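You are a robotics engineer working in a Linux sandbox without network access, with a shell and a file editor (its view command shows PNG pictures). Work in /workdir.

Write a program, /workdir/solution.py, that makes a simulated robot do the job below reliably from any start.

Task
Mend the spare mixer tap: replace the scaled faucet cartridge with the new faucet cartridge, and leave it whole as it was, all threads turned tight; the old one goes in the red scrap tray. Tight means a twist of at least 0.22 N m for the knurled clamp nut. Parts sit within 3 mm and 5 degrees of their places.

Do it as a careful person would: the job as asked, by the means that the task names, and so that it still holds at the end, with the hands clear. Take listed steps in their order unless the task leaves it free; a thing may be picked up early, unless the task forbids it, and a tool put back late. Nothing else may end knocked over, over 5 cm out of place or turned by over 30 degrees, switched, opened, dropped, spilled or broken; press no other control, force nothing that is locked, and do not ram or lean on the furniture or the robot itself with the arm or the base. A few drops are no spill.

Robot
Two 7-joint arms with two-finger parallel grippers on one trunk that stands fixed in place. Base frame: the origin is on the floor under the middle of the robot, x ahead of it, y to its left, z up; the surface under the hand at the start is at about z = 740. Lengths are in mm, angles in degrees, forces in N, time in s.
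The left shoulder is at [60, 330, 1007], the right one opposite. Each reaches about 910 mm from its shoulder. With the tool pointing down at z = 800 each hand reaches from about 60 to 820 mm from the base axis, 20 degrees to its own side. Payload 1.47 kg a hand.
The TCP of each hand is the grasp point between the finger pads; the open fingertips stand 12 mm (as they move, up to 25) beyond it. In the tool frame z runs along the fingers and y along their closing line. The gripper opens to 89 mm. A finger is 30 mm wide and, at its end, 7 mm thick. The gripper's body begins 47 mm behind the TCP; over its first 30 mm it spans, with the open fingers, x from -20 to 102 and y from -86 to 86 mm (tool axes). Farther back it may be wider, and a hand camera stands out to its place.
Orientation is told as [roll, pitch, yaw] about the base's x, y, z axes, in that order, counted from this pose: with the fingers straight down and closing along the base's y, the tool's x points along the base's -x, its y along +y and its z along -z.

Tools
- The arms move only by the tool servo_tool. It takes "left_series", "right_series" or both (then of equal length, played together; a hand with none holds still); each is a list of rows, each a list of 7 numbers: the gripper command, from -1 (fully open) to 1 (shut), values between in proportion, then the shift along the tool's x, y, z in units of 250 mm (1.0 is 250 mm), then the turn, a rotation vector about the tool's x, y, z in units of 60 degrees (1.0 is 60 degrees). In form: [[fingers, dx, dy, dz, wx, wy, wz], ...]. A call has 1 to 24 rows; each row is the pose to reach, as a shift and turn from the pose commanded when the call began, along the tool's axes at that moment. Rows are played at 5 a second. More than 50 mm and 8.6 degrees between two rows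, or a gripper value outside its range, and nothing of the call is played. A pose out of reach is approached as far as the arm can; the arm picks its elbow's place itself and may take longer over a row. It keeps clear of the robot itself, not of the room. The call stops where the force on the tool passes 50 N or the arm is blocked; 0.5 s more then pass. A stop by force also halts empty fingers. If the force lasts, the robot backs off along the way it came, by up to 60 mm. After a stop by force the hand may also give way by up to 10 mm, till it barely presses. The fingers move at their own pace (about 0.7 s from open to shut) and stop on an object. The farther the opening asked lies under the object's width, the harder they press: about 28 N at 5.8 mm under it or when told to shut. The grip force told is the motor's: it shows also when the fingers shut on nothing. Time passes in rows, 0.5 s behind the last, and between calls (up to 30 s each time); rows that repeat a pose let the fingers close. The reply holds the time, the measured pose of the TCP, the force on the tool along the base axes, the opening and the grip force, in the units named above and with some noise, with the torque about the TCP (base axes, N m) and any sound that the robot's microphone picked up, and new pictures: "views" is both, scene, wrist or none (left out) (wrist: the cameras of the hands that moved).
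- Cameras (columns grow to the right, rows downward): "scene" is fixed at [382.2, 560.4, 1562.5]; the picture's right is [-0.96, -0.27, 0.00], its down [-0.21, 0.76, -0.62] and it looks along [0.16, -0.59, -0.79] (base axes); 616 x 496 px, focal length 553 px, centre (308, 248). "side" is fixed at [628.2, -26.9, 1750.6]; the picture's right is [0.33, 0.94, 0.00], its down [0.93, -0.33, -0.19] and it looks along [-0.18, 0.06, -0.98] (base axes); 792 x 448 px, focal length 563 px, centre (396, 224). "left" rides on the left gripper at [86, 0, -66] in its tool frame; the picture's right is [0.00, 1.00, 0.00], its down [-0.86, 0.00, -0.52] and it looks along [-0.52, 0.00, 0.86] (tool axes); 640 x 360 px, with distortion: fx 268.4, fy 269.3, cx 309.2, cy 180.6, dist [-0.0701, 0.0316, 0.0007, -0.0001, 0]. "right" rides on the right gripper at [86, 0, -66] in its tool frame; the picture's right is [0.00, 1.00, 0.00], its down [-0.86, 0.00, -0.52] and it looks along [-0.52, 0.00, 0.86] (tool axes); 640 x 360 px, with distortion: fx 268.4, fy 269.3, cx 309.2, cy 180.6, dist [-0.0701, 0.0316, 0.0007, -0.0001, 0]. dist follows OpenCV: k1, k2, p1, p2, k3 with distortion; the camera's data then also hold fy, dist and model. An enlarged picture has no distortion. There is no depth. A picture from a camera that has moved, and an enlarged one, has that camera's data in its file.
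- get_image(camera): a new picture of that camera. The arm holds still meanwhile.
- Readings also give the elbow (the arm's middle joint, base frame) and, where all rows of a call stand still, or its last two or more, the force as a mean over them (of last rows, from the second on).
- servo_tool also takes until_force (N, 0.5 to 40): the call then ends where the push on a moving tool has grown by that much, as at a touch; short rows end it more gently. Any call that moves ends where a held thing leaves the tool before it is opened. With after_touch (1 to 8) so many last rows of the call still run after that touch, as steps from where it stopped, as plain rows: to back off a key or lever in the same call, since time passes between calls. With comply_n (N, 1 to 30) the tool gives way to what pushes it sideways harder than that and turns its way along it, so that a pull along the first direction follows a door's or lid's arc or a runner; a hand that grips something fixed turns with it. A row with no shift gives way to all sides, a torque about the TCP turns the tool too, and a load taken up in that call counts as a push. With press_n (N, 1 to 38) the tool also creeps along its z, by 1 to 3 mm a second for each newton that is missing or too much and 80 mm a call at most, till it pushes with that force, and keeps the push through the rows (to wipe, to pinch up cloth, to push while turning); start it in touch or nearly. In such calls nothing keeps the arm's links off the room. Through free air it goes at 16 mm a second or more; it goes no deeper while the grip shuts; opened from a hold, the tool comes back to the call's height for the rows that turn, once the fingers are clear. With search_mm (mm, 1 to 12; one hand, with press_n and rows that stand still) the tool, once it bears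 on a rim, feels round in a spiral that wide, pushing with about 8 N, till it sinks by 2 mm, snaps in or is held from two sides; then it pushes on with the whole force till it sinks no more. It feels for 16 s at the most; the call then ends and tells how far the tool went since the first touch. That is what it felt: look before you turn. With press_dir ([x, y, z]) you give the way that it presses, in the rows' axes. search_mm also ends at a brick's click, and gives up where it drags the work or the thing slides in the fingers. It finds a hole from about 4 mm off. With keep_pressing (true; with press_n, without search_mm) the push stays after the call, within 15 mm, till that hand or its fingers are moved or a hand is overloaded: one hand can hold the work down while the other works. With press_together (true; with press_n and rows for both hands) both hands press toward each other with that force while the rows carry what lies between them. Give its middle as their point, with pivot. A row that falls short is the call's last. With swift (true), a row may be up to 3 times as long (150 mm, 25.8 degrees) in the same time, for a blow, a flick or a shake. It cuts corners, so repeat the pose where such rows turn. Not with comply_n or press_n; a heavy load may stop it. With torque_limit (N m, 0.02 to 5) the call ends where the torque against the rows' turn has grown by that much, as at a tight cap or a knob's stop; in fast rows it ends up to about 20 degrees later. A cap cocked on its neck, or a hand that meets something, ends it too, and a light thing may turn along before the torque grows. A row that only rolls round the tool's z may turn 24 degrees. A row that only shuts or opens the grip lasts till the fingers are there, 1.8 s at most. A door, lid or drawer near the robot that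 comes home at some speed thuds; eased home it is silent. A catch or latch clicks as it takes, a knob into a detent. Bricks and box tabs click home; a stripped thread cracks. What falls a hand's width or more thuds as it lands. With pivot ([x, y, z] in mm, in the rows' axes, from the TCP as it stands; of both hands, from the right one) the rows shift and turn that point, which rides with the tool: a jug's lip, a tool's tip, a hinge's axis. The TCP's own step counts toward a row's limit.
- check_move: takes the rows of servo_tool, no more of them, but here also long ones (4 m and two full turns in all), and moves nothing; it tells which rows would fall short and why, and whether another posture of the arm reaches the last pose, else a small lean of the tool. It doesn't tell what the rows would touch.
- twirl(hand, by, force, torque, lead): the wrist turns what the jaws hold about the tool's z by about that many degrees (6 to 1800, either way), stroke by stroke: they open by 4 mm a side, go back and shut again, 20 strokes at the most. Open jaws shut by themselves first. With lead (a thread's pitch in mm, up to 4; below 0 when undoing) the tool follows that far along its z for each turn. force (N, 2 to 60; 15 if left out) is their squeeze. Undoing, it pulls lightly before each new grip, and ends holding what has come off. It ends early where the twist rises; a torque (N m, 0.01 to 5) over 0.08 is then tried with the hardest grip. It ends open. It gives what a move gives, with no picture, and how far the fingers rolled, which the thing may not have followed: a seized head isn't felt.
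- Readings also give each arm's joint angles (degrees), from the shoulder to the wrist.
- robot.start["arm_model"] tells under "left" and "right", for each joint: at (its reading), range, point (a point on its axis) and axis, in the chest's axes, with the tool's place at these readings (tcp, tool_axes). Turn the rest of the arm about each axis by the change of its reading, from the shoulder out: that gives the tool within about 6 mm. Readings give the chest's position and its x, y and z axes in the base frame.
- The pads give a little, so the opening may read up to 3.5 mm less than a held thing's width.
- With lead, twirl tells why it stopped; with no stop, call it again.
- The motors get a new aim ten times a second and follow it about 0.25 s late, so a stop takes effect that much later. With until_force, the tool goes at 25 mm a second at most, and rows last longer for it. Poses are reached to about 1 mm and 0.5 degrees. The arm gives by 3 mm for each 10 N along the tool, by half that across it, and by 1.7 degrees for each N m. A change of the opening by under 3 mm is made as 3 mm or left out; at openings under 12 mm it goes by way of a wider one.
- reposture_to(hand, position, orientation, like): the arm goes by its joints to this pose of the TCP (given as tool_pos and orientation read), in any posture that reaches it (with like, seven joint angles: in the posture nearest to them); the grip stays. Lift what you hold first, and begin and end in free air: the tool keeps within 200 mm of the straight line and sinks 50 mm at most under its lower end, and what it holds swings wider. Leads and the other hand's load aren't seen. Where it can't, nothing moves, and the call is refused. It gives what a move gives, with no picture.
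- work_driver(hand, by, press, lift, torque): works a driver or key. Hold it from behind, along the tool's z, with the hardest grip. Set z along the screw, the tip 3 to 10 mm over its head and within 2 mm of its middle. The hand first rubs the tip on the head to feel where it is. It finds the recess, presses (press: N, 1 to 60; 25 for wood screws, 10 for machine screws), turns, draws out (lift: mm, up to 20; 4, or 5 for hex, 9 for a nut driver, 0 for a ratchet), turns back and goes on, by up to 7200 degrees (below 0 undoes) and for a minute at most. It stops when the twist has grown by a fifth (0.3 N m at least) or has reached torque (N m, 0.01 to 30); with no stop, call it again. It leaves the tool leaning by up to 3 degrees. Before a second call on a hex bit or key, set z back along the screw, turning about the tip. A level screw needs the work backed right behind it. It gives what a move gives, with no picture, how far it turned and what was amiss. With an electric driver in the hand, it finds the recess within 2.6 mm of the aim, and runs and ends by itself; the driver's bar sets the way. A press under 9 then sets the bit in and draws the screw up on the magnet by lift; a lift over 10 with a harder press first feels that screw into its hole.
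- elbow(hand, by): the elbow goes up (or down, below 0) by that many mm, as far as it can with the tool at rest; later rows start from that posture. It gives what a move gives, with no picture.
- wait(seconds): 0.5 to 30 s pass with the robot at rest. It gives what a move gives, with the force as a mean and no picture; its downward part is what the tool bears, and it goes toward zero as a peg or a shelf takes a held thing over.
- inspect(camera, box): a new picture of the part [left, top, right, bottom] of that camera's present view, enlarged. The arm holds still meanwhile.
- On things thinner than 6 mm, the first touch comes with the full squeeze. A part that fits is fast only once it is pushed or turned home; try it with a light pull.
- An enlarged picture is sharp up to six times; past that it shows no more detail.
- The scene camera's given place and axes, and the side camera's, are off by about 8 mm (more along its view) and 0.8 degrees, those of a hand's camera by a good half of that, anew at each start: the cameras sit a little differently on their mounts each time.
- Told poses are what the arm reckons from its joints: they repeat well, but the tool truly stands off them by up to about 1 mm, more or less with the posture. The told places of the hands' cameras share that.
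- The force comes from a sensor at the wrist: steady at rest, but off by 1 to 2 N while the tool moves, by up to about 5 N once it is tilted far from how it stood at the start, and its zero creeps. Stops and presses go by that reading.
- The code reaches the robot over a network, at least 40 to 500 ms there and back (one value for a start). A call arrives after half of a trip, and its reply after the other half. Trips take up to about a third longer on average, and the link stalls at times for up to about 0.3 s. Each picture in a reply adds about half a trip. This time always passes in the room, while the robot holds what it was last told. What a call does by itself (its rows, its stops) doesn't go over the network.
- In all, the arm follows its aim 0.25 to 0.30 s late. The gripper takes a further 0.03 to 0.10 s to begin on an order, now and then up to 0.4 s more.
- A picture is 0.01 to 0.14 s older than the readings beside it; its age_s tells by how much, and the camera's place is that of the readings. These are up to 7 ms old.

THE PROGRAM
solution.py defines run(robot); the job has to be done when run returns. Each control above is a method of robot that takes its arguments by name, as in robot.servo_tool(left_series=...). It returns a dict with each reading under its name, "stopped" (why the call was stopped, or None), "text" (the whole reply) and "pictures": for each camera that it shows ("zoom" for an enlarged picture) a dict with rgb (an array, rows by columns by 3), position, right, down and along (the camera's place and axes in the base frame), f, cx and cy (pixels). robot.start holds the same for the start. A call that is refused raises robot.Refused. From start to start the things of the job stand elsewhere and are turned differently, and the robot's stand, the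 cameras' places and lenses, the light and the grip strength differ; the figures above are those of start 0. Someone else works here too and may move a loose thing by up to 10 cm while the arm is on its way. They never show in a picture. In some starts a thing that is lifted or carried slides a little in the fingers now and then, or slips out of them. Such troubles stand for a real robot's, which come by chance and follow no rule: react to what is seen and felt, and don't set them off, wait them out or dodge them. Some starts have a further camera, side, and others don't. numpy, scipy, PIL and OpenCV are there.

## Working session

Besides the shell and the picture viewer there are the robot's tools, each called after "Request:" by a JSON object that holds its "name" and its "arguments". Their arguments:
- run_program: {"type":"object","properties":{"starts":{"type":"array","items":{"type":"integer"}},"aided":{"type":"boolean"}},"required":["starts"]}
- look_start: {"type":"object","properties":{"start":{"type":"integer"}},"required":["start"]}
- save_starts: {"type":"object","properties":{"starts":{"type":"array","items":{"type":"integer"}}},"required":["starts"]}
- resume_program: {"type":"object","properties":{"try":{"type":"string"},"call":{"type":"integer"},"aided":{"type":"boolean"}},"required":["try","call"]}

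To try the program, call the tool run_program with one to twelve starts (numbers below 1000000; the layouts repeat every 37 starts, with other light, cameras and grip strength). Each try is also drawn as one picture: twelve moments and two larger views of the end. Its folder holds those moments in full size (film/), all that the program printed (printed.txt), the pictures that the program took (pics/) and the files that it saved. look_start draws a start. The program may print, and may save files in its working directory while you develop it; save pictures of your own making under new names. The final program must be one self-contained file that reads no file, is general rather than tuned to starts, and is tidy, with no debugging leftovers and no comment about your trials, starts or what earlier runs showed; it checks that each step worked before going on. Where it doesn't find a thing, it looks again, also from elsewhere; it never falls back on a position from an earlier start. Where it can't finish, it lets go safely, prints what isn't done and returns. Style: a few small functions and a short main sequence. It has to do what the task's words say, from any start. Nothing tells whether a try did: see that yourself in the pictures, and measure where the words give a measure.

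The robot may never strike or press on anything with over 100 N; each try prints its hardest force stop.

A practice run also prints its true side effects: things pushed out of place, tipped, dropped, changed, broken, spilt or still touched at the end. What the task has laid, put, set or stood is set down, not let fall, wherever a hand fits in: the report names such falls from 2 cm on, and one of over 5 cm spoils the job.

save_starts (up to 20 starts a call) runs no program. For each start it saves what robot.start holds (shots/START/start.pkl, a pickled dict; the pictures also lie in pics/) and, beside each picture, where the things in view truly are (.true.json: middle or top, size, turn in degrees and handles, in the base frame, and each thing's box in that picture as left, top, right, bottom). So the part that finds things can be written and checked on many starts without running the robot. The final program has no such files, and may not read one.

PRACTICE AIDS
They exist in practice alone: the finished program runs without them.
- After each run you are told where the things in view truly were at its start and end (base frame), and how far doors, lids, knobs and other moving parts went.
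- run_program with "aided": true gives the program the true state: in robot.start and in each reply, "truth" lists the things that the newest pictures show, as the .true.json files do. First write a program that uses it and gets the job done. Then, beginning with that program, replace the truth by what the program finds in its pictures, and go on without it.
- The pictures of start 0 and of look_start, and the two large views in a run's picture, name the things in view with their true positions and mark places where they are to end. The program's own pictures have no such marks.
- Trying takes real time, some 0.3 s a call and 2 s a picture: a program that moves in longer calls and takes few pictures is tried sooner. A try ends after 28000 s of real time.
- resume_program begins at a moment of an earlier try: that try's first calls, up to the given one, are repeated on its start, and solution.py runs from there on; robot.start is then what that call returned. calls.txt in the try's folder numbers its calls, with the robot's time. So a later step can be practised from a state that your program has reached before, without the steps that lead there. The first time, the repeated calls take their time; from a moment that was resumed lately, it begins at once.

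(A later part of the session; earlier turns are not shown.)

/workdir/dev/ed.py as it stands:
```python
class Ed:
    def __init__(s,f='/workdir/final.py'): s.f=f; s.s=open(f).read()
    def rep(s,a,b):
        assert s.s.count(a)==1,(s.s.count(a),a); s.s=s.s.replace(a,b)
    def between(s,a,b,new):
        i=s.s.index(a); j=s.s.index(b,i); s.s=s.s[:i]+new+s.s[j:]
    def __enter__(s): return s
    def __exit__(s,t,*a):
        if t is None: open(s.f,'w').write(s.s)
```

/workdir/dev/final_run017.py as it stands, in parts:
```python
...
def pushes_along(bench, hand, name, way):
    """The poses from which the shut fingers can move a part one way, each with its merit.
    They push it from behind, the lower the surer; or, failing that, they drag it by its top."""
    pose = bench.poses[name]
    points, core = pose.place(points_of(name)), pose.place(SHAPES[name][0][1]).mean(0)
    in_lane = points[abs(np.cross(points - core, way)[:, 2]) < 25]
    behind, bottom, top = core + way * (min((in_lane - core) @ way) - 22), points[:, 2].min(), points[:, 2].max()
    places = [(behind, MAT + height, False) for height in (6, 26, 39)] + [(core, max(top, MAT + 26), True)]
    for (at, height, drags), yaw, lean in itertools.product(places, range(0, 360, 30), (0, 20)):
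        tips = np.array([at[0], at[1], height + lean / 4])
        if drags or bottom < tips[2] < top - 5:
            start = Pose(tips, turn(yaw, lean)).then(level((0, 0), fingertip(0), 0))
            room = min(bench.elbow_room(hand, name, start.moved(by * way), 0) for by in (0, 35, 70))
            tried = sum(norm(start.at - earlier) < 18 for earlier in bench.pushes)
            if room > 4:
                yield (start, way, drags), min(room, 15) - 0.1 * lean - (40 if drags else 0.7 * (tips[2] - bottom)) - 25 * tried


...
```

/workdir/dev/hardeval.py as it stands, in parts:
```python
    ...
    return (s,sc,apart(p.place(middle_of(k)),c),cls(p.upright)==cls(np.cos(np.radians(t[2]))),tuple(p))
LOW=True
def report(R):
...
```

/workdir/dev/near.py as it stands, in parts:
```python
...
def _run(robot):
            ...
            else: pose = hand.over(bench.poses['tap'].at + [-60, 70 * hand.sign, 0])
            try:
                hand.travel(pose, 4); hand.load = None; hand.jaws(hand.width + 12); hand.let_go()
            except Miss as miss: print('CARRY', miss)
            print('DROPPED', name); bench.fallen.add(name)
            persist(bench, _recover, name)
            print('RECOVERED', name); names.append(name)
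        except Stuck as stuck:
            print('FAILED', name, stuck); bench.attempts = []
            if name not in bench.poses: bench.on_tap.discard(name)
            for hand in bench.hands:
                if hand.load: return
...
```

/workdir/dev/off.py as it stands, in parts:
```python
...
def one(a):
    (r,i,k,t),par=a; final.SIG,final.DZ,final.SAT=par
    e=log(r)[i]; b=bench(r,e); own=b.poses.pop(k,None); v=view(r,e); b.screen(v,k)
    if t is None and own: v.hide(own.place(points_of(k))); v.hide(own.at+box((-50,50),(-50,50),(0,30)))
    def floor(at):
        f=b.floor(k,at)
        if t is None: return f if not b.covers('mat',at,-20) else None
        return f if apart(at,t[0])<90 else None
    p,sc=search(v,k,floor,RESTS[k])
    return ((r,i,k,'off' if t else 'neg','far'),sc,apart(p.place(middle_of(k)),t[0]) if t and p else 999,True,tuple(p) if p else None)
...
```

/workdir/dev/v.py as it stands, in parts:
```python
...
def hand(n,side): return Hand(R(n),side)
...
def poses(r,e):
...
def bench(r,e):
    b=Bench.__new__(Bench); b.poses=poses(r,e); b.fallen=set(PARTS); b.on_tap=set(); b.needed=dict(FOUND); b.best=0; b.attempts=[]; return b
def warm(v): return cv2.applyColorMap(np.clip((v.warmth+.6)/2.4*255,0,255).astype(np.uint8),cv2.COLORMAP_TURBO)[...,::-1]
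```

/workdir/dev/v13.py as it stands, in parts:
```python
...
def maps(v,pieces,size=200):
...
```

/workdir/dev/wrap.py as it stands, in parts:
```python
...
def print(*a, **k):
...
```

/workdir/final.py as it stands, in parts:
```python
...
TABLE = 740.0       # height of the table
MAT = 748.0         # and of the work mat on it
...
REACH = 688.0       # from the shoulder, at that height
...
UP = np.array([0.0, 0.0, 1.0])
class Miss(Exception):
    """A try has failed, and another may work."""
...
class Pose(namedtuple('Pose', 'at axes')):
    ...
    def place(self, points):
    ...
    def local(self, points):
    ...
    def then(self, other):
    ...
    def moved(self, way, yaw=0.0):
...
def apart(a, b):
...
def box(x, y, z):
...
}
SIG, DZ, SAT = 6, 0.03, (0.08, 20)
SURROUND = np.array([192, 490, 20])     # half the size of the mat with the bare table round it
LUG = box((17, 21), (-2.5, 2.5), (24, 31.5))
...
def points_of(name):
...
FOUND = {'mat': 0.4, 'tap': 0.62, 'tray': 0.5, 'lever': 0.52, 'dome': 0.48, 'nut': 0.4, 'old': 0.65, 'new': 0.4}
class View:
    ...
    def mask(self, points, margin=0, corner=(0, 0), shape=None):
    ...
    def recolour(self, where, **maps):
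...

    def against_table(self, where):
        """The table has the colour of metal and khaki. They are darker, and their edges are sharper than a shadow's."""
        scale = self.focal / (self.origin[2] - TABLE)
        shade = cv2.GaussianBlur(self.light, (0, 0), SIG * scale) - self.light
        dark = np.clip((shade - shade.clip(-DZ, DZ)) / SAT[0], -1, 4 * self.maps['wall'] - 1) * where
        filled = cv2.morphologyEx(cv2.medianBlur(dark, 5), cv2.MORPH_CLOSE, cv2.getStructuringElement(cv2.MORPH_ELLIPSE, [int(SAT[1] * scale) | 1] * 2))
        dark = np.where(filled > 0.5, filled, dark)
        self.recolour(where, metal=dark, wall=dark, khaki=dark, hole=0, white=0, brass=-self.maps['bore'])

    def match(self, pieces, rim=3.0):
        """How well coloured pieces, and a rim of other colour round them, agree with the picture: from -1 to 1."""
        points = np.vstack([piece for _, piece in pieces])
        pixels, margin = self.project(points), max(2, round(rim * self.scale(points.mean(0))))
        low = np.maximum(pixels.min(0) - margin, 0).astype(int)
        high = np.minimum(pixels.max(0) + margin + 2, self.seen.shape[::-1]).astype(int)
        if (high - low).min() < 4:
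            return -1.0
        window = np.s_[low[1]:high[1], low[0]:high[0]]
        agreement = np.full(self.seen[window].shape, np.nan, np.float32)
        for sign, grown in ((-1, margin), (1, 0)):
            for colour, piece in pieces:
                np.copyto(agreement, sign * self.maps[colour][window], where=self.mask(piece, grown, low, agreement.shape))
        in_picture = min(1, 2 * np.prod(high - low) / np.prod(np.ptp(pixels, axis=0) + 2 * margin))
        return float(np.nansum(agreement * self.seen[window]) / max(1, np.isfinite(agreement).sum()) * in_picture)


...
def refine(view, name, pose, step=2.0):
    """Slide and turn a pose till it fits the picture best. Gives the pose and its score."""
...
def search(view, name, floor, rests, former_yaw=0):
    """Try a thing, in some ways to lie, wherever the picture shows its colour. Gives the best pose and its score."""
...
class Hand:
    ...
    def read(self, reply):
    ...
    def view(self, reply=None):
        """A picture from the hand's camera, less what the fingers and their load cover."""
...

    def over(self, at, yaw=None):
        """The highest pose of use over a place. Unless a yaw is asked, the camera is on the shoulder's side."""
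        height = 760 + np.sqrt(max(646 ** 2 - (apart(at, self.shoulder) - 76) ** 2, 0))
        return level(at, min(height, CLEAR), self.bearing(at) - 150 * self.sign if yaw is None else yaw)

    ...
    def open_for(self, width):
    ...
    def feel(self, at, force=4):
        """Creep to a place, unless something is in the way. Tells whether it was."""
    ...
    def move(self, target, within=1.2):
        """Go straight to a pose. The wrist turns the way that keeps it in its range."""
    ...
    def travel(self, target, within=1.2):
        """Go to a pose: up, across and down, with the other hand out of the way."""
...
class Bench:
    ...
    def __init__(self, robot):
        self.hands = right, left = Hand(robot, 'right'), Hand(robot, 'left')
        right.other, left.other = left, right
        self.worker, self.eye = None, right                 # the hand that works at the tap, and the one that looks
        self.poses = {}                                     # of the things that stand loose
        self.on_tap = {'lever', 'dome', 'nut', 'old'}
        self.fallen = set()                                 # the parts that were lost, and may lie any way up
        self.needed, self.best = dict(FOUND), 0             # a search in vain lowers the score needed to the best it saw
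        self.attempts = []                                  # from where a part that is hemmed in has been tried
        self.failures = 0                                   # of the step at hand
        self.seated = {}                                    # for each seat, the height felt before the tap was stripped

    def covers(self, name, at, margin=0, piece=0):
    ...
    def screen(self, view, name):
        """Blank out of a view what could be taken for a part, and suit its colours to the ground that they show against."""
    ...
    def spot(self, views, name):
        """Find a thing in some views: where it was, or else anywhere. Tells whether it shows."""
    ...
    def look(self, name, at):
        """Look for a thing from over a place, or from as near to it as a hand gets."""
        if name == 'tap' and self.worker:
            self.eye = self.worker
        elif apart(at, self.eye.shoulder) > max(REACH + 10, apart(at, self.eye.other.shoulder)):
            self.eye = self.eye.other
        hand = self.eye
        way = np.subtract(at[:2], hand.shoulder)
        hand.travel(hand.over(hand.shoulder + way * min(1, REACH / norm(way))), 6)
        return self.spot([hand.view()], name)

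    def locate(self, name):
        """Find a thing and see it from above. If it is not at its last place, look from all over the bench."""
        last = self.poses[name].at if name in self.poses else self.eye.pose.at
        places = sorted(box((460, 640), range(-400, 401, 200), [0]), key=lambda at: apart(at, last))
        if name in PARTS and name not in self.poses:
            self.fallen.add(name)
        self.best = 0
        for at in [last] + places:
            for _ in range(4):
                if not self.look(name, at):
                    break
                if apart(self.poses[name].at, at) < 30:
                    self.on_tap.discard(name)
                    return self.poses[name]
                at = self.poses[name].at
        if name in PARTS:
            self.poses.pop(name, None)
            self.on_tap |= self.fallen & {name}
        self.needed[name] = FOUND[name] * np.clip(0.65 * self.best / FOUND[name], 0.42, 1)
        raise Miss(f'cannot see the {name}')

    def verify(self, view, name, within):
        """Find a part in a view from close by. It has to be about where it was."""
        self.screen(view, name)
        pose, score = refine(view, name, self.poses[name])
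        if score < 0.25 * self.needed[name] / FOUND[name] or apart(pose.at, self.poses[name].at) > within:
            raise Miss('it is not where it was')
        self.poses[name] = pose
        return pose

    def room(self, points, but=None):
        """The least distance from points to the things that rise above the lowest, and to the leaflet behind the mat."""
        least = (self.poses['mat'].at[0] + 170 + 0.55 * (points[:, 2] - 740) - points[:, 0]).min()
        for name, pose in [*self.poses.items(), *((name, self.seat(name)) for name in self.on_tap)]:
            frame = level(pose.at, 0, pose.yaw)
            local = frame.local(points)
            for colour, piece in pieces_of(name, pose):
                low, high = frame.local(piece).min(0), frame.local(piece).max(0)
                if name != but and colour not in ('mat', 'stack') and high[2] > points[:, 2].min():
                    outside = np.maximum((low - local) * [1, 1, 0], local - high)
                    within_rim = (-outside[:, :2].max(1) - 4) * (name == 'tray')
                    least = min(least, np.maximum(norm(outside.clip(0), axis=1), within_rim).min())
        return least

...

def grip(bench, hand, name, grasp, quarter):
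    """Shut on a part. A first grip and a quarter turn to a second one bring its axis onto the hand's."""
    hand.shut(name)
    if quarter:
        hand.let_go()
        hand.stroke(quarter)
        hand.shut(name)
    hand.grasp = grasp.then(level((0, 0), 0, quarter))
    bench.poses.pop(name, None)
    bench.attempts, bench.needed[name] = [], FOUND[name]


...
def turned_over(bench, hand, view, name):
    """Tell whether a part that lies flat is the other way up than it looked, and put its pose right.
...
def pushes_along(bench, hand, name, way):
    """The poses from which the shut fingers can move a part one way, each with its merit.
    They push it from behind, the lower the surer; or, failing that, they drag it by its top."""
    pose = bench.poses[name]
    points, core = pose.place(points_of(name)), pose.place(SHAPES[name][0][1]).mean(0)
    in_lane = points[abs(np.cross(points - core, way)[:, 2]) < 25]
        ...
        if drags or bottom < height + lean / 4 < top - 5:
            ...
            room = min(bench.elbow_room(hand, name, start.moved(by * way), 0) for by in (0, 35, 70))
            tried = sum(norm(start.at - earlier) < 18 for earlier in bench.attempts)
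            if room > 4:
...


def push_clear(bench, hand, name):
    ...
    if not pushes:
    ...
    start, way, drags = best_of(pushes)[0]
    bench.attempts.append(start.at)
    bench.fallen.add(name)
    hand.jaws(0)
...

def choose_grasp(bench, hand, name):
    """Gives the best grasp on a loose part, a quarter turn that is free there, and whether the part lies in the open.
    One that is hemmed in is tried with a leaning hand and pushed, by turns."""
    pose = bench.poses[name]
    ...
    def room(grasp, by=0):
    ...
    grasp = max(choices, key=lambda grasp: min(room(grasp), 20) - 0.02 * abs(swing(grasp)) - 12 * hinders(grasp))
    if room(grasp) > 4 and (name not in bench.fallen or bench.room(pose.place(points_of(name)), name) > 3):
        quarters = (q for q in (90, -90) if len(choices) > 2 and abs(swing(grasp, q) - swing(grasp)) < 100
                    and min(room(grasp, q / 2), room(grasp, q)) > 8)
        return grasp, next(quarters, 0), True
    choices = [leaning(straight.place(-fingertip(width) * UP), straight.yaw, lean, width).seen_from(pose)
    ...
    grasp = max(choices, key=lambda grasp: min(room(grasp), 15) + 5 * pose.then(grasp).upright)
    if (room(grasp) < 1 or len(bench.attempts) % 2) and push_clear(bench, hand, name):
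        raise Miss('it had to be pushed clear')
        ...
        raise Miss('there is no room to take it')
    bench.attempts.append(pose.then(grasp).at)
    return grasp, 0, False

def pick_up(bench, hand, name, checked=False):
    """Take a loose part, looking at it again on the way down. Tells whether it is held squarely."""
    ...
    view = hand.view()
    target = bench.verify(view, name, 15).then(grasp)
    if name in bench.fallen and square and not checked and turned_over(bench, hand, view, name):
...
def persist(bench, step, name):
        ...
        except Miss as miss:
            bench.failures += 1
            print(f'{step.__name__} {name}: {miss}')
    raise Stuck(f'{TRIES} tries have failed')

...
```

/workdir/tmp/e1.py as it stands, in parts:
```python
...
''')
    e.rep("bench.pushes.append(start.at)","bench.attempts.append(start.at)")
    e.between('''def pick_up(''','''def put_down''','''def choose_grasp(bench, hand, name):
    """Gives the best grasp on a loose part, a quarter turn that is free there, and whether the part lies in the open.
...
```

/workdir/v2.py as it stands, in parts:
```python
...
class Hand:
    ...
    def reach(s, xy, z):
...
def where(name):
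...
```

View /workdir/tmp/m.png

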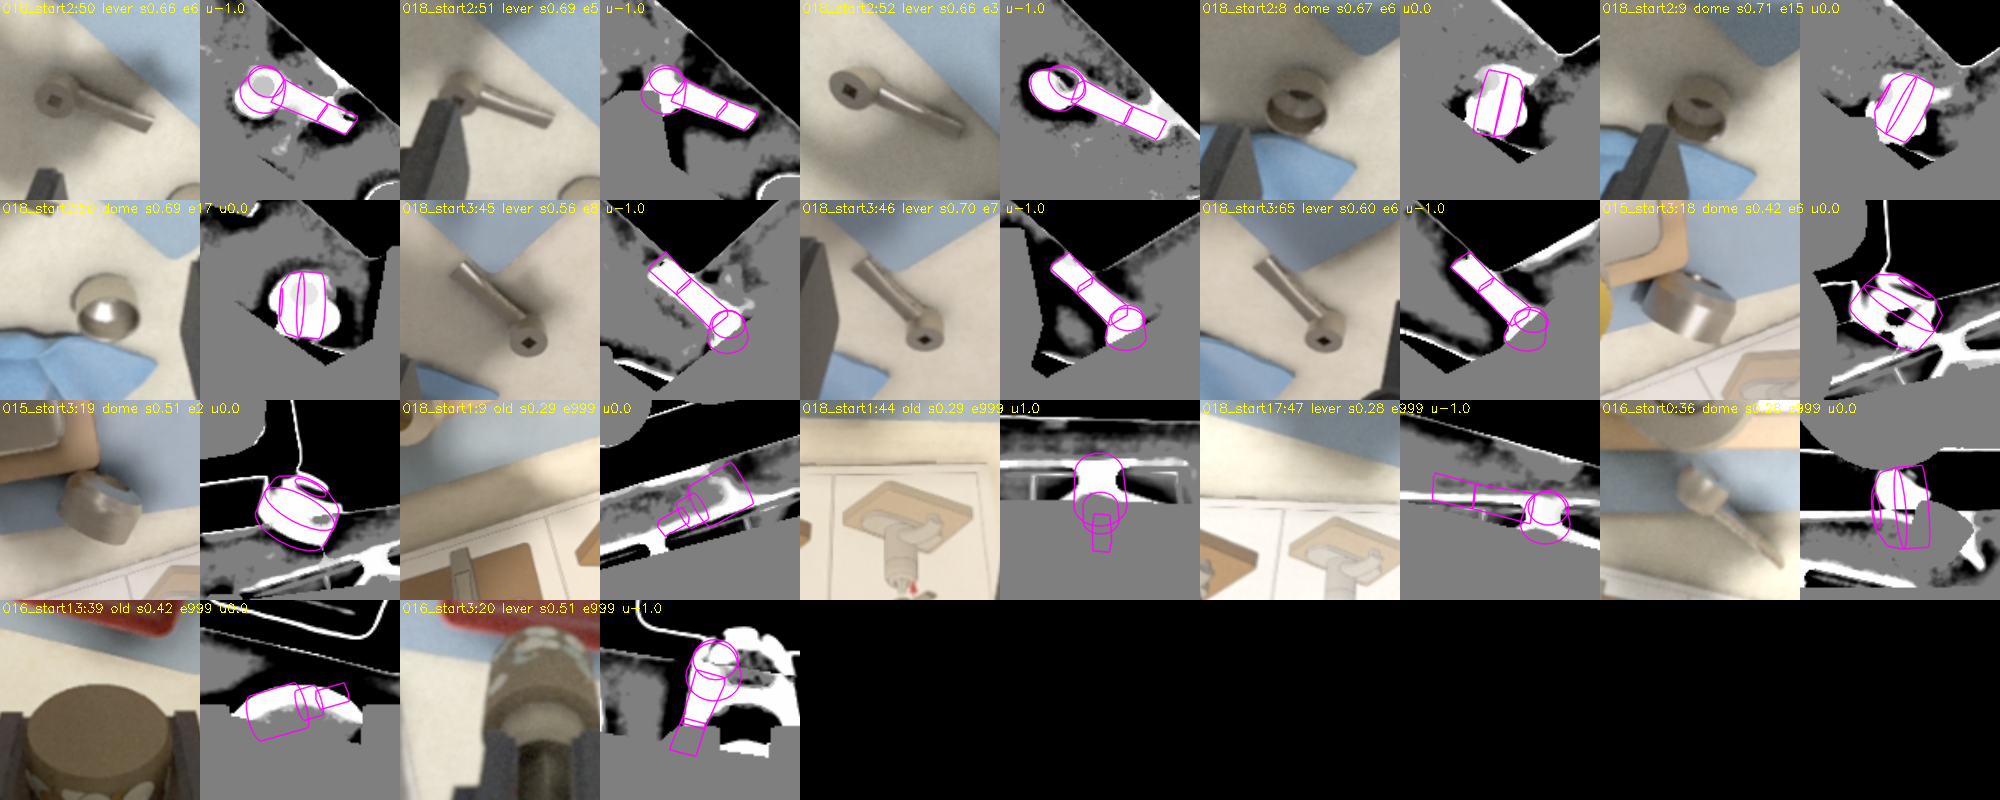

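```bash
cd /workdir/dev && python - <<'EOF'
from ed import Ed
with Ed() as e:
    e.between("    def against_table(self, where):","    def match(self",'''    def against_table(self, where):
        """The table has the colour of metal and khaki, but they are darker, and their edges are sharper than a shadow's."""
        scale = self.focal / (self.origin[2] - TABLE)
        shade = cv2.GaussianBlur(self.light, (0, 0), 8 * scale) - self.light
        edges = np.clip((shade - shade.clip(-0.04, 0.04)) / 0.08, -1, 4 * self.maps['wall'] - 1) * where
        disc = cv2.getStructuringElement(cv2.MORPH_ELLIPSE, [int(16 * scale) | 1] * 2)
        filled = cv2.morphologyEx(cv2.medianBlur(edges, 5), cv2.MORPH_CLOSE, disc)
        dark = np.where(filled > 0.5, filled, edges)
        self.recolour(where, metal=dark, wall=dark, hole=dark, khaki=dark, white=0, brass=-self.maps['bore'])

''')
    e.rep("SIG, DZ, SAT = 6, 0.03, (0.08, 20)\n","")
    e.rep('''    def over(self, at, yaw=None):
        """The highest pose of use over a place. Unless a yaw is asked, the camera is on the shoulder's side."""
        height = 760 + np.sqrt(max(646 ** 2 - (apart(at, self.shoulder) - 76) ** 2, 0))
''','''    def toward(self, at, reach):
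        """A place, or the nearest to it within a reach."""
        way = np.subtract(at[:2], self.shoulder)
        return self.shoulder + way * min(1, reach / norm(way))

    def over(self, at, yaw=None):
        """The highest pose of use over a place. Unless a yaw is asked, the camera is on the shoulder's side."""
        at = self.toward(at, REACH + 15)
        height = 760 + np.sqrt(646 ** 2 - (apart(at, self.shoulder) - 76) ** 2)
''')
    e.rep('''        hand = self.eye
        way = np.subtract(at[:2], hand.shoulder)
        hand.travel(hand.over(hand.shoulder + way * min(1, REACH / norm(way))), 6)
        return self.spot([hand.view()], name)
''','''        self.eye.travel(self.eye.over(self.eye.toward(at, REACH)), 6)
        return self.spot([self.eye.view()], name)
''')
    e.rep("range(-400, 401, 200)","range(-560, 401, 190)")
    e.between("    def verify(self, view, name, within):","    def room(self",'''    def verify(self, view, name, within):
        """Find a part in a view from close by. Tells whether it is about where it was."""
        self.screen(view, name)
        pose, score = refine(view, name, self.poses[name])
        if score < 0.25 * self.needed[name] / FOUND[name] or apart(pose.at, self.poses[name].at) > within:
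            return False
        self.poses[name] = pose
        return True

''')
    e.rep("""        self.attempts = []                                  # from where a part that is hemmed in has been tried
        self.failures = 0                                   # of the step at hand
""","""        self.failures = self.misses = 0                     # failed tries of the step at hand, and since the last grip
        self.pushes = []                                    # where the pushes since the last grip have begun
""")
    e.rep("bench.attempts, bench.needed[name] = [], FOUND[name]","bench.misses, bench.pushes, bench.needed[name] = 0, [], FOUND[name]")
    e.rep("for earlier in bench.attempts)","for earlier in bench.pushes)")
    e.rep("    bench.attempts.append(start.at)\n","    bench.pushes.append(start.at)\n")
    e.rep("""            bench.failures += 1
""","""            bench.failures += 1
            bench.misses += 1
""")
    e.rep('''    """Gives the best grasp on a loose part, a quarter turn that is free there, and whether the part lies in the open.
    One that is hemmed in is tried with a leaning hand and pushed, by turns."""''','''    """Gives the best grasp on a loose part, a quarter turn that is free there, and whether the hold will be square.
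    A part that is hemmed in, or is missed again and again, is tried with a leaning hand and pushed, by turns."""''')
    e.rep("""    if room(grasp) > 4 and (name not in bench.fallen or bench.room(pose.place(points_of(name)), name) > 3):
""","""    awkward = name in bench.fallen and (bench.misses > 3 or bench.room(pose.place(points_of(name)), name) < 3)
    if room(grasp) > 4 and not awkward:
""")
    e.rep("return grasp, next(quarters, 0), True","return grasp, next(quarters, 0), bench.covers('mat', pose.at)")
    e.rep("if (room(grasp) < 1 or len(bench.attempts) % 2) and","if (room(grasp) < 4 or bench.misses % 2 == 0) and")
    e.rep("    bench.attempts.append(pose.then(grasp).at)\n","")
    e.between("    target = bench.verify(view, name, 15).then(grasp)","    grip(bench, hand, name, grasp, quarter)\n    return square",'''    if not bench.verify(view, name, 15):
        raise Miss('it is not where it was')
    if name in bench.fallen and (square or name == 'lever') and not checked and turned_over(bench, hand, view, name):
        return pick_up(bench, hand, name, True)
    target = bench.poses[name].then(grasp)
    hand.open_for(width)
    hand.move(target.moved(45 * UP), 2)
    if hand.feel(target.at, 5) and hand.pose.at[2] > target.at[2] + (3 if square else 10):
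        raise Miss('the fingers met something')
    if square and bench.verify(hand.view(), name, 6):
        hand.move(bench.poses[name].then(grasp))
    elif square and not bench.misses:       # next time the look from above has to do, as a shiny part may mirror other colours
        raise Miss('it is not between the fingers')
''')
EOF
sed -i "s/b.attempts=\[\]/b.pushes=[]; b.misses=0/" v.py
sed -i "s/bench.attempts = \[\]/bench.pushes = []; bench.misses = 0/" near.py
sed -i "s/^Bench.verify = .*/Bench.verify = _trace(Bench.verify, lambda a, o: f'{a[2]} {o} p{len(_PICS) - 1} {_pose(a[0].poses[a[2]])}')/" wrap.py
sed -i "s/(r,i,k,t),par=a; final.SIG,final.DZ,final.SAT=par/(r,i,k,t),par=a/" off.py
grep -n "attempts" ../final.py *.py | head; sed -n 1,200p sim.py
```

```text
final_ctx10.py:524:        self.attempts = []                                  # from where a part that is hemmed in has been tried
final_ctx10.py:663:    bench.attempts, bench.needed[name] = [], FOUND[name]
final_ctx10.py:736:            tried = sum(norm(start.at - earlier) < 18 for earlier in bench.attempts)
final_ctx10.py:755:    bench.attempts.append(start.at)
final_ctx10.py:788:    if (room(grasp) < 1 or len(bench.attempts) % 2) and push_clear(bench, hand, name):
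final_ctx10.py:792:    bench.attempts.append(pose.then(grasp).at)
final_run018.py:524:        self.attempts = []                                  # from where a part that is hemmed in has been tried
final_run018.py:663:    bench.attempts, bench.needed[name] = [], FOUND[name]
final_run018.py:736:            tried = sum(norm(start.at - earlier) < 18 for earlier in bench.attempts)
final_run018.py:755:    bench.attempts.append(start.at)
"""Crude kinematic world with drawn pictures, to catch logic errors before a slow run."""
import sys, time; sys.path.insert(0,'/workdir'); sys.path.insert(0,'/workdir/dev')
from u import *
import final
COL=dict(plate=(140,135,128),mat=(110,130,150),wood=(190,135,105),any=(140,135,128),red=(190,40,40),wall=(120,118,112),metal=(160,155,148),hole=(100,118,138),brass=(200,150,40),khaki=(150,130,95),blue=(50,80,160),white=(190,190,195),stack=(140,135,128),dark=(20,20,20))
class Sim:
    show=False
    class Refused(Exception): pass
    def __init__(s,n,troubles=()):
        st=shot(n); T=struth(n); d=np.array(T['faucet dome']['centre'][:2]); c=T['new faucet cartridge']
        s.P={'mat':level(d-[60,0],MAT,0),'tap':level(d,MAT,180),'tray':level(d+[10,290],MAT,0),'new':level(c['centre'],MAT,c['yaw']+90)}
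        for k in('old','nut','dome','lever'): s.P[k]=s.seat(k)
        s.H={k:hpose(stool(st,k)) for k in('left','right')}; s.gap={'left':89,'right':89}; s.held={'left':None,'right':None}
        s.pic=st['pictures']; s.t=0; s.turned=1100; s.j2={'left':-20,'right':-20}; s.text=''; s.calls=0; s.pics=0; s.troubles=list(troubles); s.fz=0; s.mz=0
        s.start=s.reply(); s.start['pictures']={k:s.render(k) for k in s.H}
    def seat(s,k): return s.P['tap'].then(level((0,0),PARTS[k].seat,180*(k in('old','new'))))
    def reply(s,stopped=None):
        r=dict(time=s.t,stopped=stopped,text=s.text); s.text=''
        for k,h in s.H.items():
            y,p,ro=Rotation.from_matrix(h.axes).as_euler('ZYX',degrees=True)
            r.update({k+'_tool_pos':list(h.at.round(1)),k+'_orientation':[-ro,-p,wrap(y-180)],k+'_force':[0,0,s.fz],k+'_moment':[0,0,s.mz],k+'_finger_gap':s.gap[k],k+'_gripper_force':0,k+'_joint angles':[0,s.j2[k],0,0,0,0,0]})
        return r
    def render(s,k):
        p=dict(s.pic[k]); h=s.H[k]; A=h.axes@FL
        p.update(position=h.place([86,0,66]),right=A@[0,1,0],down=A@[-.857,0,-.515],along=A@[-.515,0,.857],dist=[0]*5,rgb=np.full((360,640,3),(200,190,180),np.uint8))
        v=View(p); im=p['rgb']; things=[]
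        for n,q in s.P.items():
            pcs=pieces_of(n,q)
            if n=='tap': pcs=pcs[:4]
            if n=='new':
                pcs=pcs+[('white',q.place(LUG))] if q.axes[:,0]@(v.origin-q.at)>20 else pcs
            if n=='lever' and q.upright>.8: pcs=pcs+[('red',q.place(rings((1.5,26))))]
            things.append((-1e4 if n=='mat' else -5e3 if n in('tray','tap') else q.at[2],pcs))
        g=s.gap[k]/2; tip=-fingertip(s.gap[k])
        things.append((1e4,[('dark',h.place(np.vstack([box((-15,15),(a*g,a*(g+7)),(tip,tip+14)),box((-15,15),(a*g,a*(g+20)),[25])]))) for a in(1,-1)]))
        for _,pcs in sorted(things,key=lambda t:t[0]):
            for c,q in pcs:
                if c=='mat':
                    for x in range(-160,160,40):
                        for y in range(-390,390,60):
                            w=s.P['mat'].place(box((x,x+40),(y,y+60),[0]))
                            if ((w-v.origin)@p['along']).min()>10: im[v.mask(w)]=COL[c]
                elif ((q-v.origin)@p['along']).min()>10: im[v.mask(q)]=COL[c]
        return p
    def get_image(s,camera):
        s.t+=.7; s.pics+=1; return dict(text='taken',stopped=None,pictures={camera:s.render(camera)})
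    def reposture_to(s,hand,position,orientation,like=None):
        s.H[hand]=Pose(np.array(position),turn(orientation[2]+180,-orientation[1],-orientation[0])); s.j2[hand]=20; s.t+=3; s.show and print('  swing',hand,np.round(position),np.round(orientation),__import__('ik').ik(hand,s.H[hand],np.array(like),(.03,)*7)[:2]); s.carry(hand); return s.reply()
    def carry(s,k):
        if s.held[k]: n,g=s.held[k]; s.P[n]=s.H[k].then(g)
    def ontap(s,n): return apart(s.P[n].at,s.P['tap'].at)<8 and s.P[n].at[2]<990
    def depth(s,k):
        h=s.H[k]
        if s.held[k]:
            n=s.held[k][0]; p=s.P[n]
            if s.ontap(n):
                z=s.seat(n).at[2]+((1100-s.turned)/240 if n=='nut' else 0)
                if n in('new','lever') and abs(wrap(p.yaw-s.seat(n).yaw))>6: z+=14
                return z-p.at[2]
            return MAT+4*(apart(p.at,s.P['tray'].at)<50)-p.place(points_of(n))[:,2].min()
        tops=[s.P[n].at[2]+PARTS[n].height for n in PARTS if s.ontap(n) and apart(h.at,s.P[n].at)<10 and (s.gap[k]<PARTS[n].width-3)]
        tops+=[s.P[n].at[2]+PARTS[n].height for n in('nut','dome') if s.gap[k]<5 and s.P[n].upright>.8 and apart(h.at,s.P[n].at)<10]
        return max(tops+[MAT])-(h.at[2]-fingertip(s.gap[k]))
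    def servo_tool(s,left_series=None,right_series=None,**kw):
        s.calls+=1; stopped=None; s.fz=0
        for k,rows in(('left',left_series),('right',right_series)):
            if rows is None: continue
            assert 1<=len(rows)<=24,len(rows); json.dumps([rows,kw])
            a=np.array([[0]*7]+rows); d=np.diff(a,axis=0); assert np.abs(a[:,0]).max()<=1
            assert np.linalg.norm(d[:,1:4],axis=1).max()*250<=50,d
            assert np.linalg.norm(d[:,4:],axis=1).max()*60<=(24 if np.abs(d[:,4:6]).max()==0 else 8.6),np.linalg.norm(d[:,4:],axis=1)*60
            want=(1-rows[-1][0])*44.5; h0=s.H[k]
            if s.held[k] and want>5: s.held[k]=None
            if not s.held[k]:
                old=s.gap[k]; s.gap[k]=want
                def W(n):
                    g=h0.seen_from(s.P[n])
                    if g.upright>.99: return PARTS[n].width if norm(g.at-PARTS[n].grip*UP)<9 else -1
                    G,w=grasps(n,s.P[n]); t=-fingertip(w)*UP
                    if min(norm(q.place(t)-g.place(t)) for q in G)<11: return w
                    return -1
                near=[n for n in PARTS if old>W(n)>want]
                if near:
                    n=near[0]; g=s.P[n].seen_from(h0); s.gap[k]=W(n)
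                    if s.ontap(n): h0=s.H[k]=h0.moved(h0.axes[:,1]*g.at[1])
                    s.held[k]=n,g._replace(at=g.at*[1,s.P[n].upright<.8 or h0.upright<.8,1]); s.carry(k)
            done=0
            for row in rows:
                s.t+=.2; prev=s.H[k]; row=np.array(row)
                s.H[k]=h0.then(Pose(row[1:4]*[250,-250,-250],Rotation.from_rotvec(row[4:]*[60,-60,-60],degrees=True).as_matrix())); s.carry(k)
                sh=np.array([60,330*(1 if k=='left' else -1)]); w=s.H[k].place(247*UP)
                if np.hypot(apart(w,sh)-76,w[2]-1007)>650: print('OUT OF REACH',k,s.H[k].at)
                if s.H[k].upright>.5 and abs(wrap(s.H[k].yaw-np.degrees(np.arctan2(*(s.H[k].at[:2]-sh)[::-1]))))>173: print('WRIST',k,s.H[k].at,s.H[k].yaw)
                if s.held[k] and s.held[k][0]=='nut' and s.ontap('nut') and prev.at[2]-25<861:
                    s.turned=max(0,s.turned-wrap(s.H[k].yaw-prev.yaw)); s.mz=max(0,s.turned-1080)*.03
                    if s.turned>0:
                        dz=s.seat('nut').at[2]+(1100-s.turned)/240-s.P['nut'].at[2]; s.fz=dz*3; s.H[k]=s.H[k].moved(dz*UP); s.carry(k)
                        if 'until_force' in kw and dz<-2: stopped='force changed'; break
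                    if s.mz>kw.get('torque_limit',9): stopped='torque grew'; break
                if not s.held[k] and s.gap[k]<1 and apart(s.H[k].at,prev.at)>1 and abs(s.H[k].at[2]-prev.at[2])<.5:
                    tip=s.H[k].place(-24.5*UP); d=s.H[k].at-prev.at
                    for n in PARTS:
                        q=s.P[n].place(points_of(n))
                        if q[:,2].max()>tip[2] and tip[2]<800 and cv2.pointPolygonTest(cv2.convexHull(q[:,:2].astype(np.float32)),tuple(tip[:2]),True)>-9: s.P[n]=s.P[n].moved(d)
                dp=s.depth(k)
                if dp>0:
                    s.H[k]=s.H[k].moved(dp*UP); s.carry(k)
                    if 'until_force' in kw and s.H[k].at[2]<h0.at[2]: stopped='force changed'; break
                    if dp>2: print('HIT',k,s.H[k].at,dp)
                for tr in s.troubles:
                    if tr[0]=='slip' and s.held[k] and s.held[k][0]==tr[1] and s.t>tr[2] and s.H[k].at[2]>860 and apart(s.H[k].at,s.P['tap'].at)>175:
                        s.P[tr[1]]=resting(tr[1],s.H[k].at[:2]+[10,25],MAT,turn(tr[4] if len(tr)>4 else 140,*RESTS[tr[1]][tr[3]])); s.held[k]=None; s.gap[k]=0; s.troubles.remove(tr); stopped='the held thing left the tool'; print('SLIP',tr)
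                    elif tr[0]=='drop' and s.held[k] and s.held[k][0]==tr[1] and s.t>tr[2] and s.H[k].at[2]>940:
                        s.P[tr[1]]=resting(tr[1],s.P['tap'].at[:2]+tr[5],MAT+tr[6],turn(tr[4],*RESTS[tr[1]][tr[3]])); s.held[k]=None; s.gap[k]=0; s.troubles.remove(tr); stopped='the held thing left the tool'; print('DROP',tr)
                    elif tr[0]=='move' and s.t>tr[2] and apart(s.H[k].at,s.P[tr[1]].at)<20 and s.H[k].at[2]<tr[3] and not s.held[k]:
                        s.P[tr[1]]=s.P[tr[1]].moved(np.array(tr[4],float)); s.troubles.remove(tr); print('MOVE',tr)
                if stopped: break
            if 'search_mm' in kw: stopped='held from two sides'
            if kw.get('press_n',0)>20: s.text='heard: snap'
            s.t+=.8
        return s.reply(stopped)
def main(n,troubles=()):
    r=Sim(n,troubles); t=time.time(); P=final.persist
    def persist(bench,step,name):
        P(bench,step,name)
        if VERBOSE: print(f'{r.t:.0f}s cpu {time.time()-t:.0f}',step.__name__,name,(r.P[name].at-r.P['tap'].at).round(0),bench.eye.side)
    final.persist=persist; final.run(r); final.persist=P
    print(n,'t',round(r.t),'cpu',round(time.time()-t),'calls',r.calls,'pics',r.pics,'turned',round(r.turned),[(k,(r.P[k].at-r.seat(k).at).round(1).tolist(),round(wrap(r.P[k].yaw-r.seat(k).yaw))) for k in('new','lever')],'old',(r.P['old'].at-r.P['tray'].at).round())
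VERBOSE=True
if __name__=='__main__':
    Sim.show=len(sys.argv)>3; main(int(sys.argv[1]),eval(sys.argv[2]) if len(sys.argv)>2 else ())
```

```bash
cd /workdir/dev && sed -i "s/return MAT+4\*(apart/return MAT+4*(apart/; s/return max(tops+\[MAT\])/return max(tops+[MAT-8*(abs(h.at[1]-s.P['mat'].at[1])>390)])/" sim.py && export OMP_NUM_THREADS=1 && (timeout 550 python sim.py 2 "[('drop','lever',20,1,70,(-61,-438),-8),('drop','dome',20,1,70,(31,-440),-8),('drop','nut',20,0,70,(-60,62),20)]" > ../tmp/a.txt 2>&1 &  timeout 550 python sim.py 3 "[('drop','lever',20,1,30,(110,-400),-8),('drop','new',20,1,70,(-100,-430),-8),('drop','old',20,1,70,(-50,430),-8)]" > ../tmp/b.txt 2>&1; wait); cat ../tmp/a.txt; cat ../tmp/b.txt
```

```text
Traceback (most recent call last):
  File "/workdir/dev/sim.py", line 131, in <module>
    Sim.show=len(sys.argv)>3; main(int(sys.argv[1]),eval(sys.argv[2]) if len(sys.argv)>2 else ())
                              ~~~~^^^^^^^^^^^^^^^^^^^^^^^^^^^^^^^^^^^^^^^^^^^^^^^^^^^^^^^^^^^^^^^
  File "/workdir/dev/sim.py", line 123, in main
    r=Sim(n,troubles); t=time.time(); P=final.persist
  File "/workdir/dev/sim.py", line 15, in __init__
    s.start=s.reply(); s.start['pictures']={k:s.render(k) for k in s.H}
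                                              ~~~~~~~~^^^
  File "/workdir/dev/sim.py", line 43, in render
    elif ((q-v.origin)@p['along']).min()>10: im[v.mask(q)]=COL[c]
                                                           ~~~^^^
KeyError: 'bore'
Traceback (most recent call last):
  File "/workdir/dev/sim.py", line 131, in <module>
    Sim.show=len(sys.argv)>3; main(int(sys.argv[1]),eval(sys.argv[2]) if len(sys.argv)>2 else ())
                              ~~~~^^^^^^^^^^^^^^^^^^^^^^^^^^^^^^^^^^^^^^^^^^^^^^^^^^^^^^^^^^^^^^^
  File "/workdir/dev/sim.py", line 123, in main
    r=Sim(n,troubles); t=time.time(); P=final.persist
  File "/workdir/dev/sim.py", line 15, in __init__
    s.start=s.reply(); s.start['pictures']={k:s.render(k) for k in s.H}
                                              ~~~~~~~~^^^
  File "/workdir/dev/sim.py", line 43, in render
    elif ((q-v.origin)@p['along']).min()>10: im[v.mask(q)]=COL[c]
                                                           ~~~^^^
KeyError: 'bore'
```

```bash
cd /workdir/dev && sed -i "s/hole=(100,118,138),/hole=(100,118,138),bore=(100,118,138),/; s/metal=(160,155,148)/metal=(140,135,128)/" sim.py && export OMP_NUM_THREADS=1 && (timeout 550 python sim.py 2 "[('drop','lever',20,1,70,(-61,-438),-8),('drop','dome',20,1,70,(31,-440),-8),('drop','nut',20,0,70,(-60,62),20)]" > ../tmp/a.txt 2>&1 &  timeout 550 python sim.py 3 "[('drop','lever',20,1,30,(110,-400),-8),('drop','new',20,1,70,(-100,-430),-8),('drop','old',20,1,70,(-50,430),-8)]" > ../tmp/b.txt 2>&1; wait); cat ../tmp/a.txt; cat ../tmp/b.txt
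```

```text
0s cpu 2 survey mat [-60.   0.   0.] right
0s cpu 3 survey tap [0. 0. 0.] right
0s cpu 4 survey tray [ 10. 290.   0.] right
0s cpu 4 survey new [ -40. -170.    0.] right
9s cpu 4 approach tap [0. 0. 0.] right
DROP ('drop', 'lever', 20, 1, 70, (-61, -438), -8)
remove lever: the fingers are empty
remove lever: it is not on the tap
45s cpu 9 remove lever [ -50. -407.   19.] right
DROP ('drop', 'dome', 20, 1, 70, (31, -440), -8)
remove dome: the fingers are empty
remove dome: cannot see the dome
remove dome: it is not on the tap
remove dome: cannot see the dome
remove dome: it is not on the tap
266s cpu 28 remove dome [  31. -440.   25.] right
DROP ('drop', 'nut', 20, 0, 70, (-60, 62), 20)
remove nut: the fingers are empty
333s cpu 30 remove nut [-60.  62.  20.] right
405s cpu 32 scrap old [ 11. 290.   4.] left
458s cpu 34 fit new [ 0. -0. 84.] right
fit nut: it had to be pushed clear
609s cpu 42 fit nut [ -0.   0. 107.] right
fit dome: cannot see the dome
fit dome: it is not on the tap
HIT right [ 639.07821341 -560.04786435  782.25160256] 7.999999999999773
873s cpu 55 fit dome [ -0.   0. 104.] right
HIT right [ 558.19956848 -527.06235197  789.56001343] 8.0
1033s cpu 64 fit lever [  0.   0. 142.] right
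The tap is mended.
2 t 1038 cpu 64 calls 424 pics 126 turned 1095 [('new', [0.0, -0.0, 0.0], 0), ('lever', [0.1, 0.0, 0.0], 0)] old [1. 0. 4.]
0s cpu 2 survey mat [-60.   0.   0.] right
0s cpu 3 survey tap [0. 0. 0.] right
0s cpu 4 survey tray [ 10. 290.   0.] right
0s cpu 4 survey new [-117. -222.    0.] right
9s cpu 4 approach tap [0. 0. 0.] right
DROP ('drop', 'lever', 20, 1, 30, (110, -400), -8)
remove lever: the fingers are empty
remove lever: it is not on the tap
38s cpu 7 remove lever [ 139. -383.   19.] right
77s cpu 8 remove dome [ -10. -320.    0.] right
152s cpu 9 remove nut [ -10. -200.    0.] right
DROP ('drop', 'old', 20, 1, 70, (-50, 430), -8)
scrap old: the fingers are empty
scrap old: it is not on the tap
scrap old: cannot see the old
scrap old: it is not on the tap
scrap old: it had to be pushed clear
HIT left [573.78020357 218.90827694 784.80875399] 8.0
374s cpu 25 scrap old [-25. 283.  22.] left
DROP ('drop', 'new', 20, 1, 70, (-100, -430), -8)
fit new: the fingers are empty
HIT right [ 551.23901175 -618.74195143  781.272     ] 8.0
588s cpu 30 fit new [ 0.  0. 84.] right
686s cpu 30 fit nut [ -0.  -0. 107.] right
741s cpu 31 fit dome [ -0.  -0. 104.] right
fit lever: there is no room to take it
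fit lever: there is no room to take it
fit lever: there is no room to take it
fit lever: there is no room to take it
fit lever: there is no room to take it
fit lever: there is no room to take it
fit lever: there is no room to take it
fit lever: there is no room to take it
fit lever: there is no room to take it
fit lever: there is no room to take it
fit lever: there is no room to take it
fit lever: there is no room to take it
fit lever: there is no room to take it
fit lever: there is no room to take it
fit lever: there is no room to take it
Stopped: 15 tries have failed. Not done: fit lever
3 t 865 cpu 52 calls 353 pics 102 turned 1095 [('new', [0.0, 0.0, 0.0], 0), ('lever', [139.0, -383.2, -123.3], -150)] old [-35.  -7.  22.]
```

```bash
cd /workdir/dev && python - <<'EOF'
from ed import Ed
with Ed() as e:
    e.rep("""        least = (self.poses['mat'].at[0] + 170 + 0.55 * (points[:, 2] - 740) - points[:, 0]).min()
""","""        x, y, z = self.poses['mat'].local(points).T
        least = np.maximum(175 + 0.55 * z - x, abs(y) - 340).min()
""")
EOF
grep -n "def survey" -A6 ../final.py; python - <<'EOF'
import re,glob
# yaw of the fitted mat over past runs
ys=[]
for f in glob.glob('/workdir/runs/01[4-8]_start*/trace.txt'):
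    m=re.search(r'spot mat True p-?\d+ (\S+) (\S+) (\S+) yaw (\S+)',open(f).read())
    if m: ys.append(float(m[4]))
print(sorted(ys))
EOF
```

```text
1058:def survey(bench, name):
1059-    """Find a thing in the first pictures, or look round for it."""
1060-    if bench.failures or not bench.spot([hand.first_view for hand in bench.hands], name):
1061-        bench.locate(name)
1062-
1063-
1064-def approach(bench, name):
[-0.5, -0.5, -0.5, -0.5, -0.5, -0.5, -0.5, -0.5, -0.5, -0.5, -0.5, -0.2, -0.2, -0.2, -0.2, -0.2, -0.2, -0.2, -0.2, 0.0, 0.0, 0.0, 0.0, 0.0, 0.0, 0.0, 0.0, 0.0, 0.0, 0.0, 0.0, 0.0, 0.0, 0.0, 0.0, 0.0, 0.0, 0.0, 0.0, 0.0, 0.0, 0.0, 0.0, 0.0, 0.0, 0.0, 0.2, 0.2, 0.2, 0.2, 0.2, 0.2, 0.2, 0.2, 0.2, 0.2, 0.2, 0.2, 0.2, 0.5]
```

```bash
cd /workdir/dev && python - <<'EOF'
from ed import Ed
with Ed() as e:
    e.rep("x, y, z = self.poses['mat'].local(points).T","x, y, z = (points - self.poses['mat'].at).T")
    e.rep("""        near = view.mask(self.poses['mat'].place(box((-1, 1.1), (-1, 1), (0, 1)) * SURROUND)) * (name in self.fallen)
""","""        near = view.mask(self.poses['mat'].at + SURROUND) * (name in self.fallen)
""")
    e.rep("""            return TABLE if name in self.fallen and (abs(self.poses['mat'].local([*at[:2], MAT])) < SURROUND).all() else None
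""","""            off = np.subtract(at[:2], self.poses['mat'].at[:2])
            return TABLE if name in self.fallen and (abs(off) < -SURROUND[0, :2]).all() else None
""")
    e.rep("SURROUND = np.array([192, 490, 20])     # half the size of the mat with the bare table round it\n","")
    e.rep("""LUG = box((17, 21), (-2.5, 2.5), (24, 31.5))
""","""LUG = box((17, 21), (-2.5, 2.5), (24, 31.5))
SURROUND = box((-192, 210), (-490, 490), (0, 20))       # the bare table round the mat, from the mat's middle
""")
EOF
export OMP_NUM_THREADS=1; sed -i 's/^LOW=True/LOW=False/' hardeval.py; time python hardeval.py v2; python off.py "[0]"
```

```text
dome  by  far  n 21 good  11 +way   7 wrong   3 none   7 score good [0.48 0.51] err 5.2 bad [0.54 0.49 0.48 0.48]
dome  by  near n  8 good   6 +way   6 wrong   2 none   0 score good [0.13 0.37] err 5.0 bad [0.35 0.3 ]
dome  mat far  n 29 good  28 +way  28 wrong   1 none   0 score good [0.56 0.65] err 2.3 bad [0.49]
dome  mat near n 65 good  62 +way  62 wrong   3 none   0 score good [0.42 0.58] err 2.1 bad [0.41 0.36 0.33]
dome  on  far  n 23 good   8 +way   8 wrong   1 none  14 score good [0.51 0.61] err 1.1 bad [0.5  0.47 0.47 0.41]
dome  on  near n  7 good   7 +way   7 wrong   0 none   0 score good [0.2  0.42] err 1.1 bad []
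lever by  far  n 28 good  18 +way  12 wrong   0 none  10 score good [0.55 0.73] err 2.7 bad [0.51 0.51 0.49 0.47]
lever by  near n  2 good   2 +way   2 wrong   0 none   0 score good [0.45 0.45] err 3.7 bad []
lever mat far  n 46 good  45 +way  33 wrong   0 none   1 score good [0.62 0.74] err 1.9 bad [0.48]
lever mat near n 89 good  89 +way  89 wrong   0 none   0 score good [0.43 0.73] err 3.0 bad []
lever on  far  n 14 good   3 +way   1 wrong   0 none  11 score good [0.58 0.61] err 8.3 bad [0.45 0.44 0.39 0.37]
lever on  near n  6 good   6 +way   6 wrong   0 none   0 score good [0.06 0.11] err 7.2 bad []
new   by  far  n  4 good   2 +way   2 wrong   0 none   2 score good [0.58 0.6 ] err 2.0 bad [0. 0.]
new   mat far  n 23 good  23 +way  23 wrong   0 none   0 score good [0.55 0.65] err 1.5 bad []
new   mat near n 56 good  47 +way  47 wrong   9 none   0 score good [0.47 0.73] err 2.0 bad [0.37 0.3  0.28 0.28]
new   on  far  n  4 good   4 +way   4 wrong   0 none   0 score good [0.46 0.5 ] err 1.2 bad []
nut   by  far  n 17 good  14 +way  10 wrong   2 none   1 score good [0.59 0.69] err 2.6 bad [0.48 0.45 0.4 ]
nut   by  near n 10 good   8 +way   8 wrong   2 none   0 score good [0.62 0.8 ] err 3.1 bad [0.54 0.5 ]
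nut   mat far  n 30 good  30 +way  30 wrong   0 none   0 score good [0.7  0.75] err 1.4 bad []
nut   mat near n 68 good  68 +way  68 wrong   0 none   0 score good [0.7  0.74] err 1.5 bad []
nut   on  far  n 27 good  23 +way  22 wrong   0 none   4 score good [0.54 0.69] err 2.2 bad [0. 0. 0. 0.]
nut   on  near n 24 good  24 +way  24 wrong   0 none   0 score good [0.72 0.81] err 2.8 bad []
old   by  far  n  4 good   4 +way   4 wrong   0 none   0 score good [0.84 0.85] err 1.1 bad []
old   mat far  n 20 good  20 +way  20 wrong   0 none   0 score good [0.88 0.9 ] err 2.2 bad []
old   mat near n 30 good  29 +way  29 wrong   1 none   0 score good [0.82 0.86] err 2.2 bad [0.67]
old   on  far  n  8 good   1 +way   1 wrong   0 none   7 score good [0.69 0.69] err 2.1 bad [0.57 0.55 0.53 0.53]
16 103
0
   lever pos 0.66/6 0.69/5 0.66/3 0.56/14 0.69/7 0.60/6 | neg [0.51 0.28 0.28 0.27 0.26 0.25 0.25]
   dome pos 0.68/4 0.72/16 0.76/18 0.43/2 0.59/4 | neg [0.29 0.26 0.24 0.22 0.22 0.22 0.2 ]
   nut pos  | neg [-1 -1 -1 -1 -1 -1 -1]
   old pos  | neg [0.42 0.29 0.29 0.21 0.2  0.19 0.17]
   new pos 0.56/8 0.52/28 0.50/8 0.38/32 0.56/29 | neg [ 0.02  0.02 -1.   -1.   -1.   -1.   -1.  ]
real	3m35.826s
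user	7m2.247s
sys	0m2.486s
```

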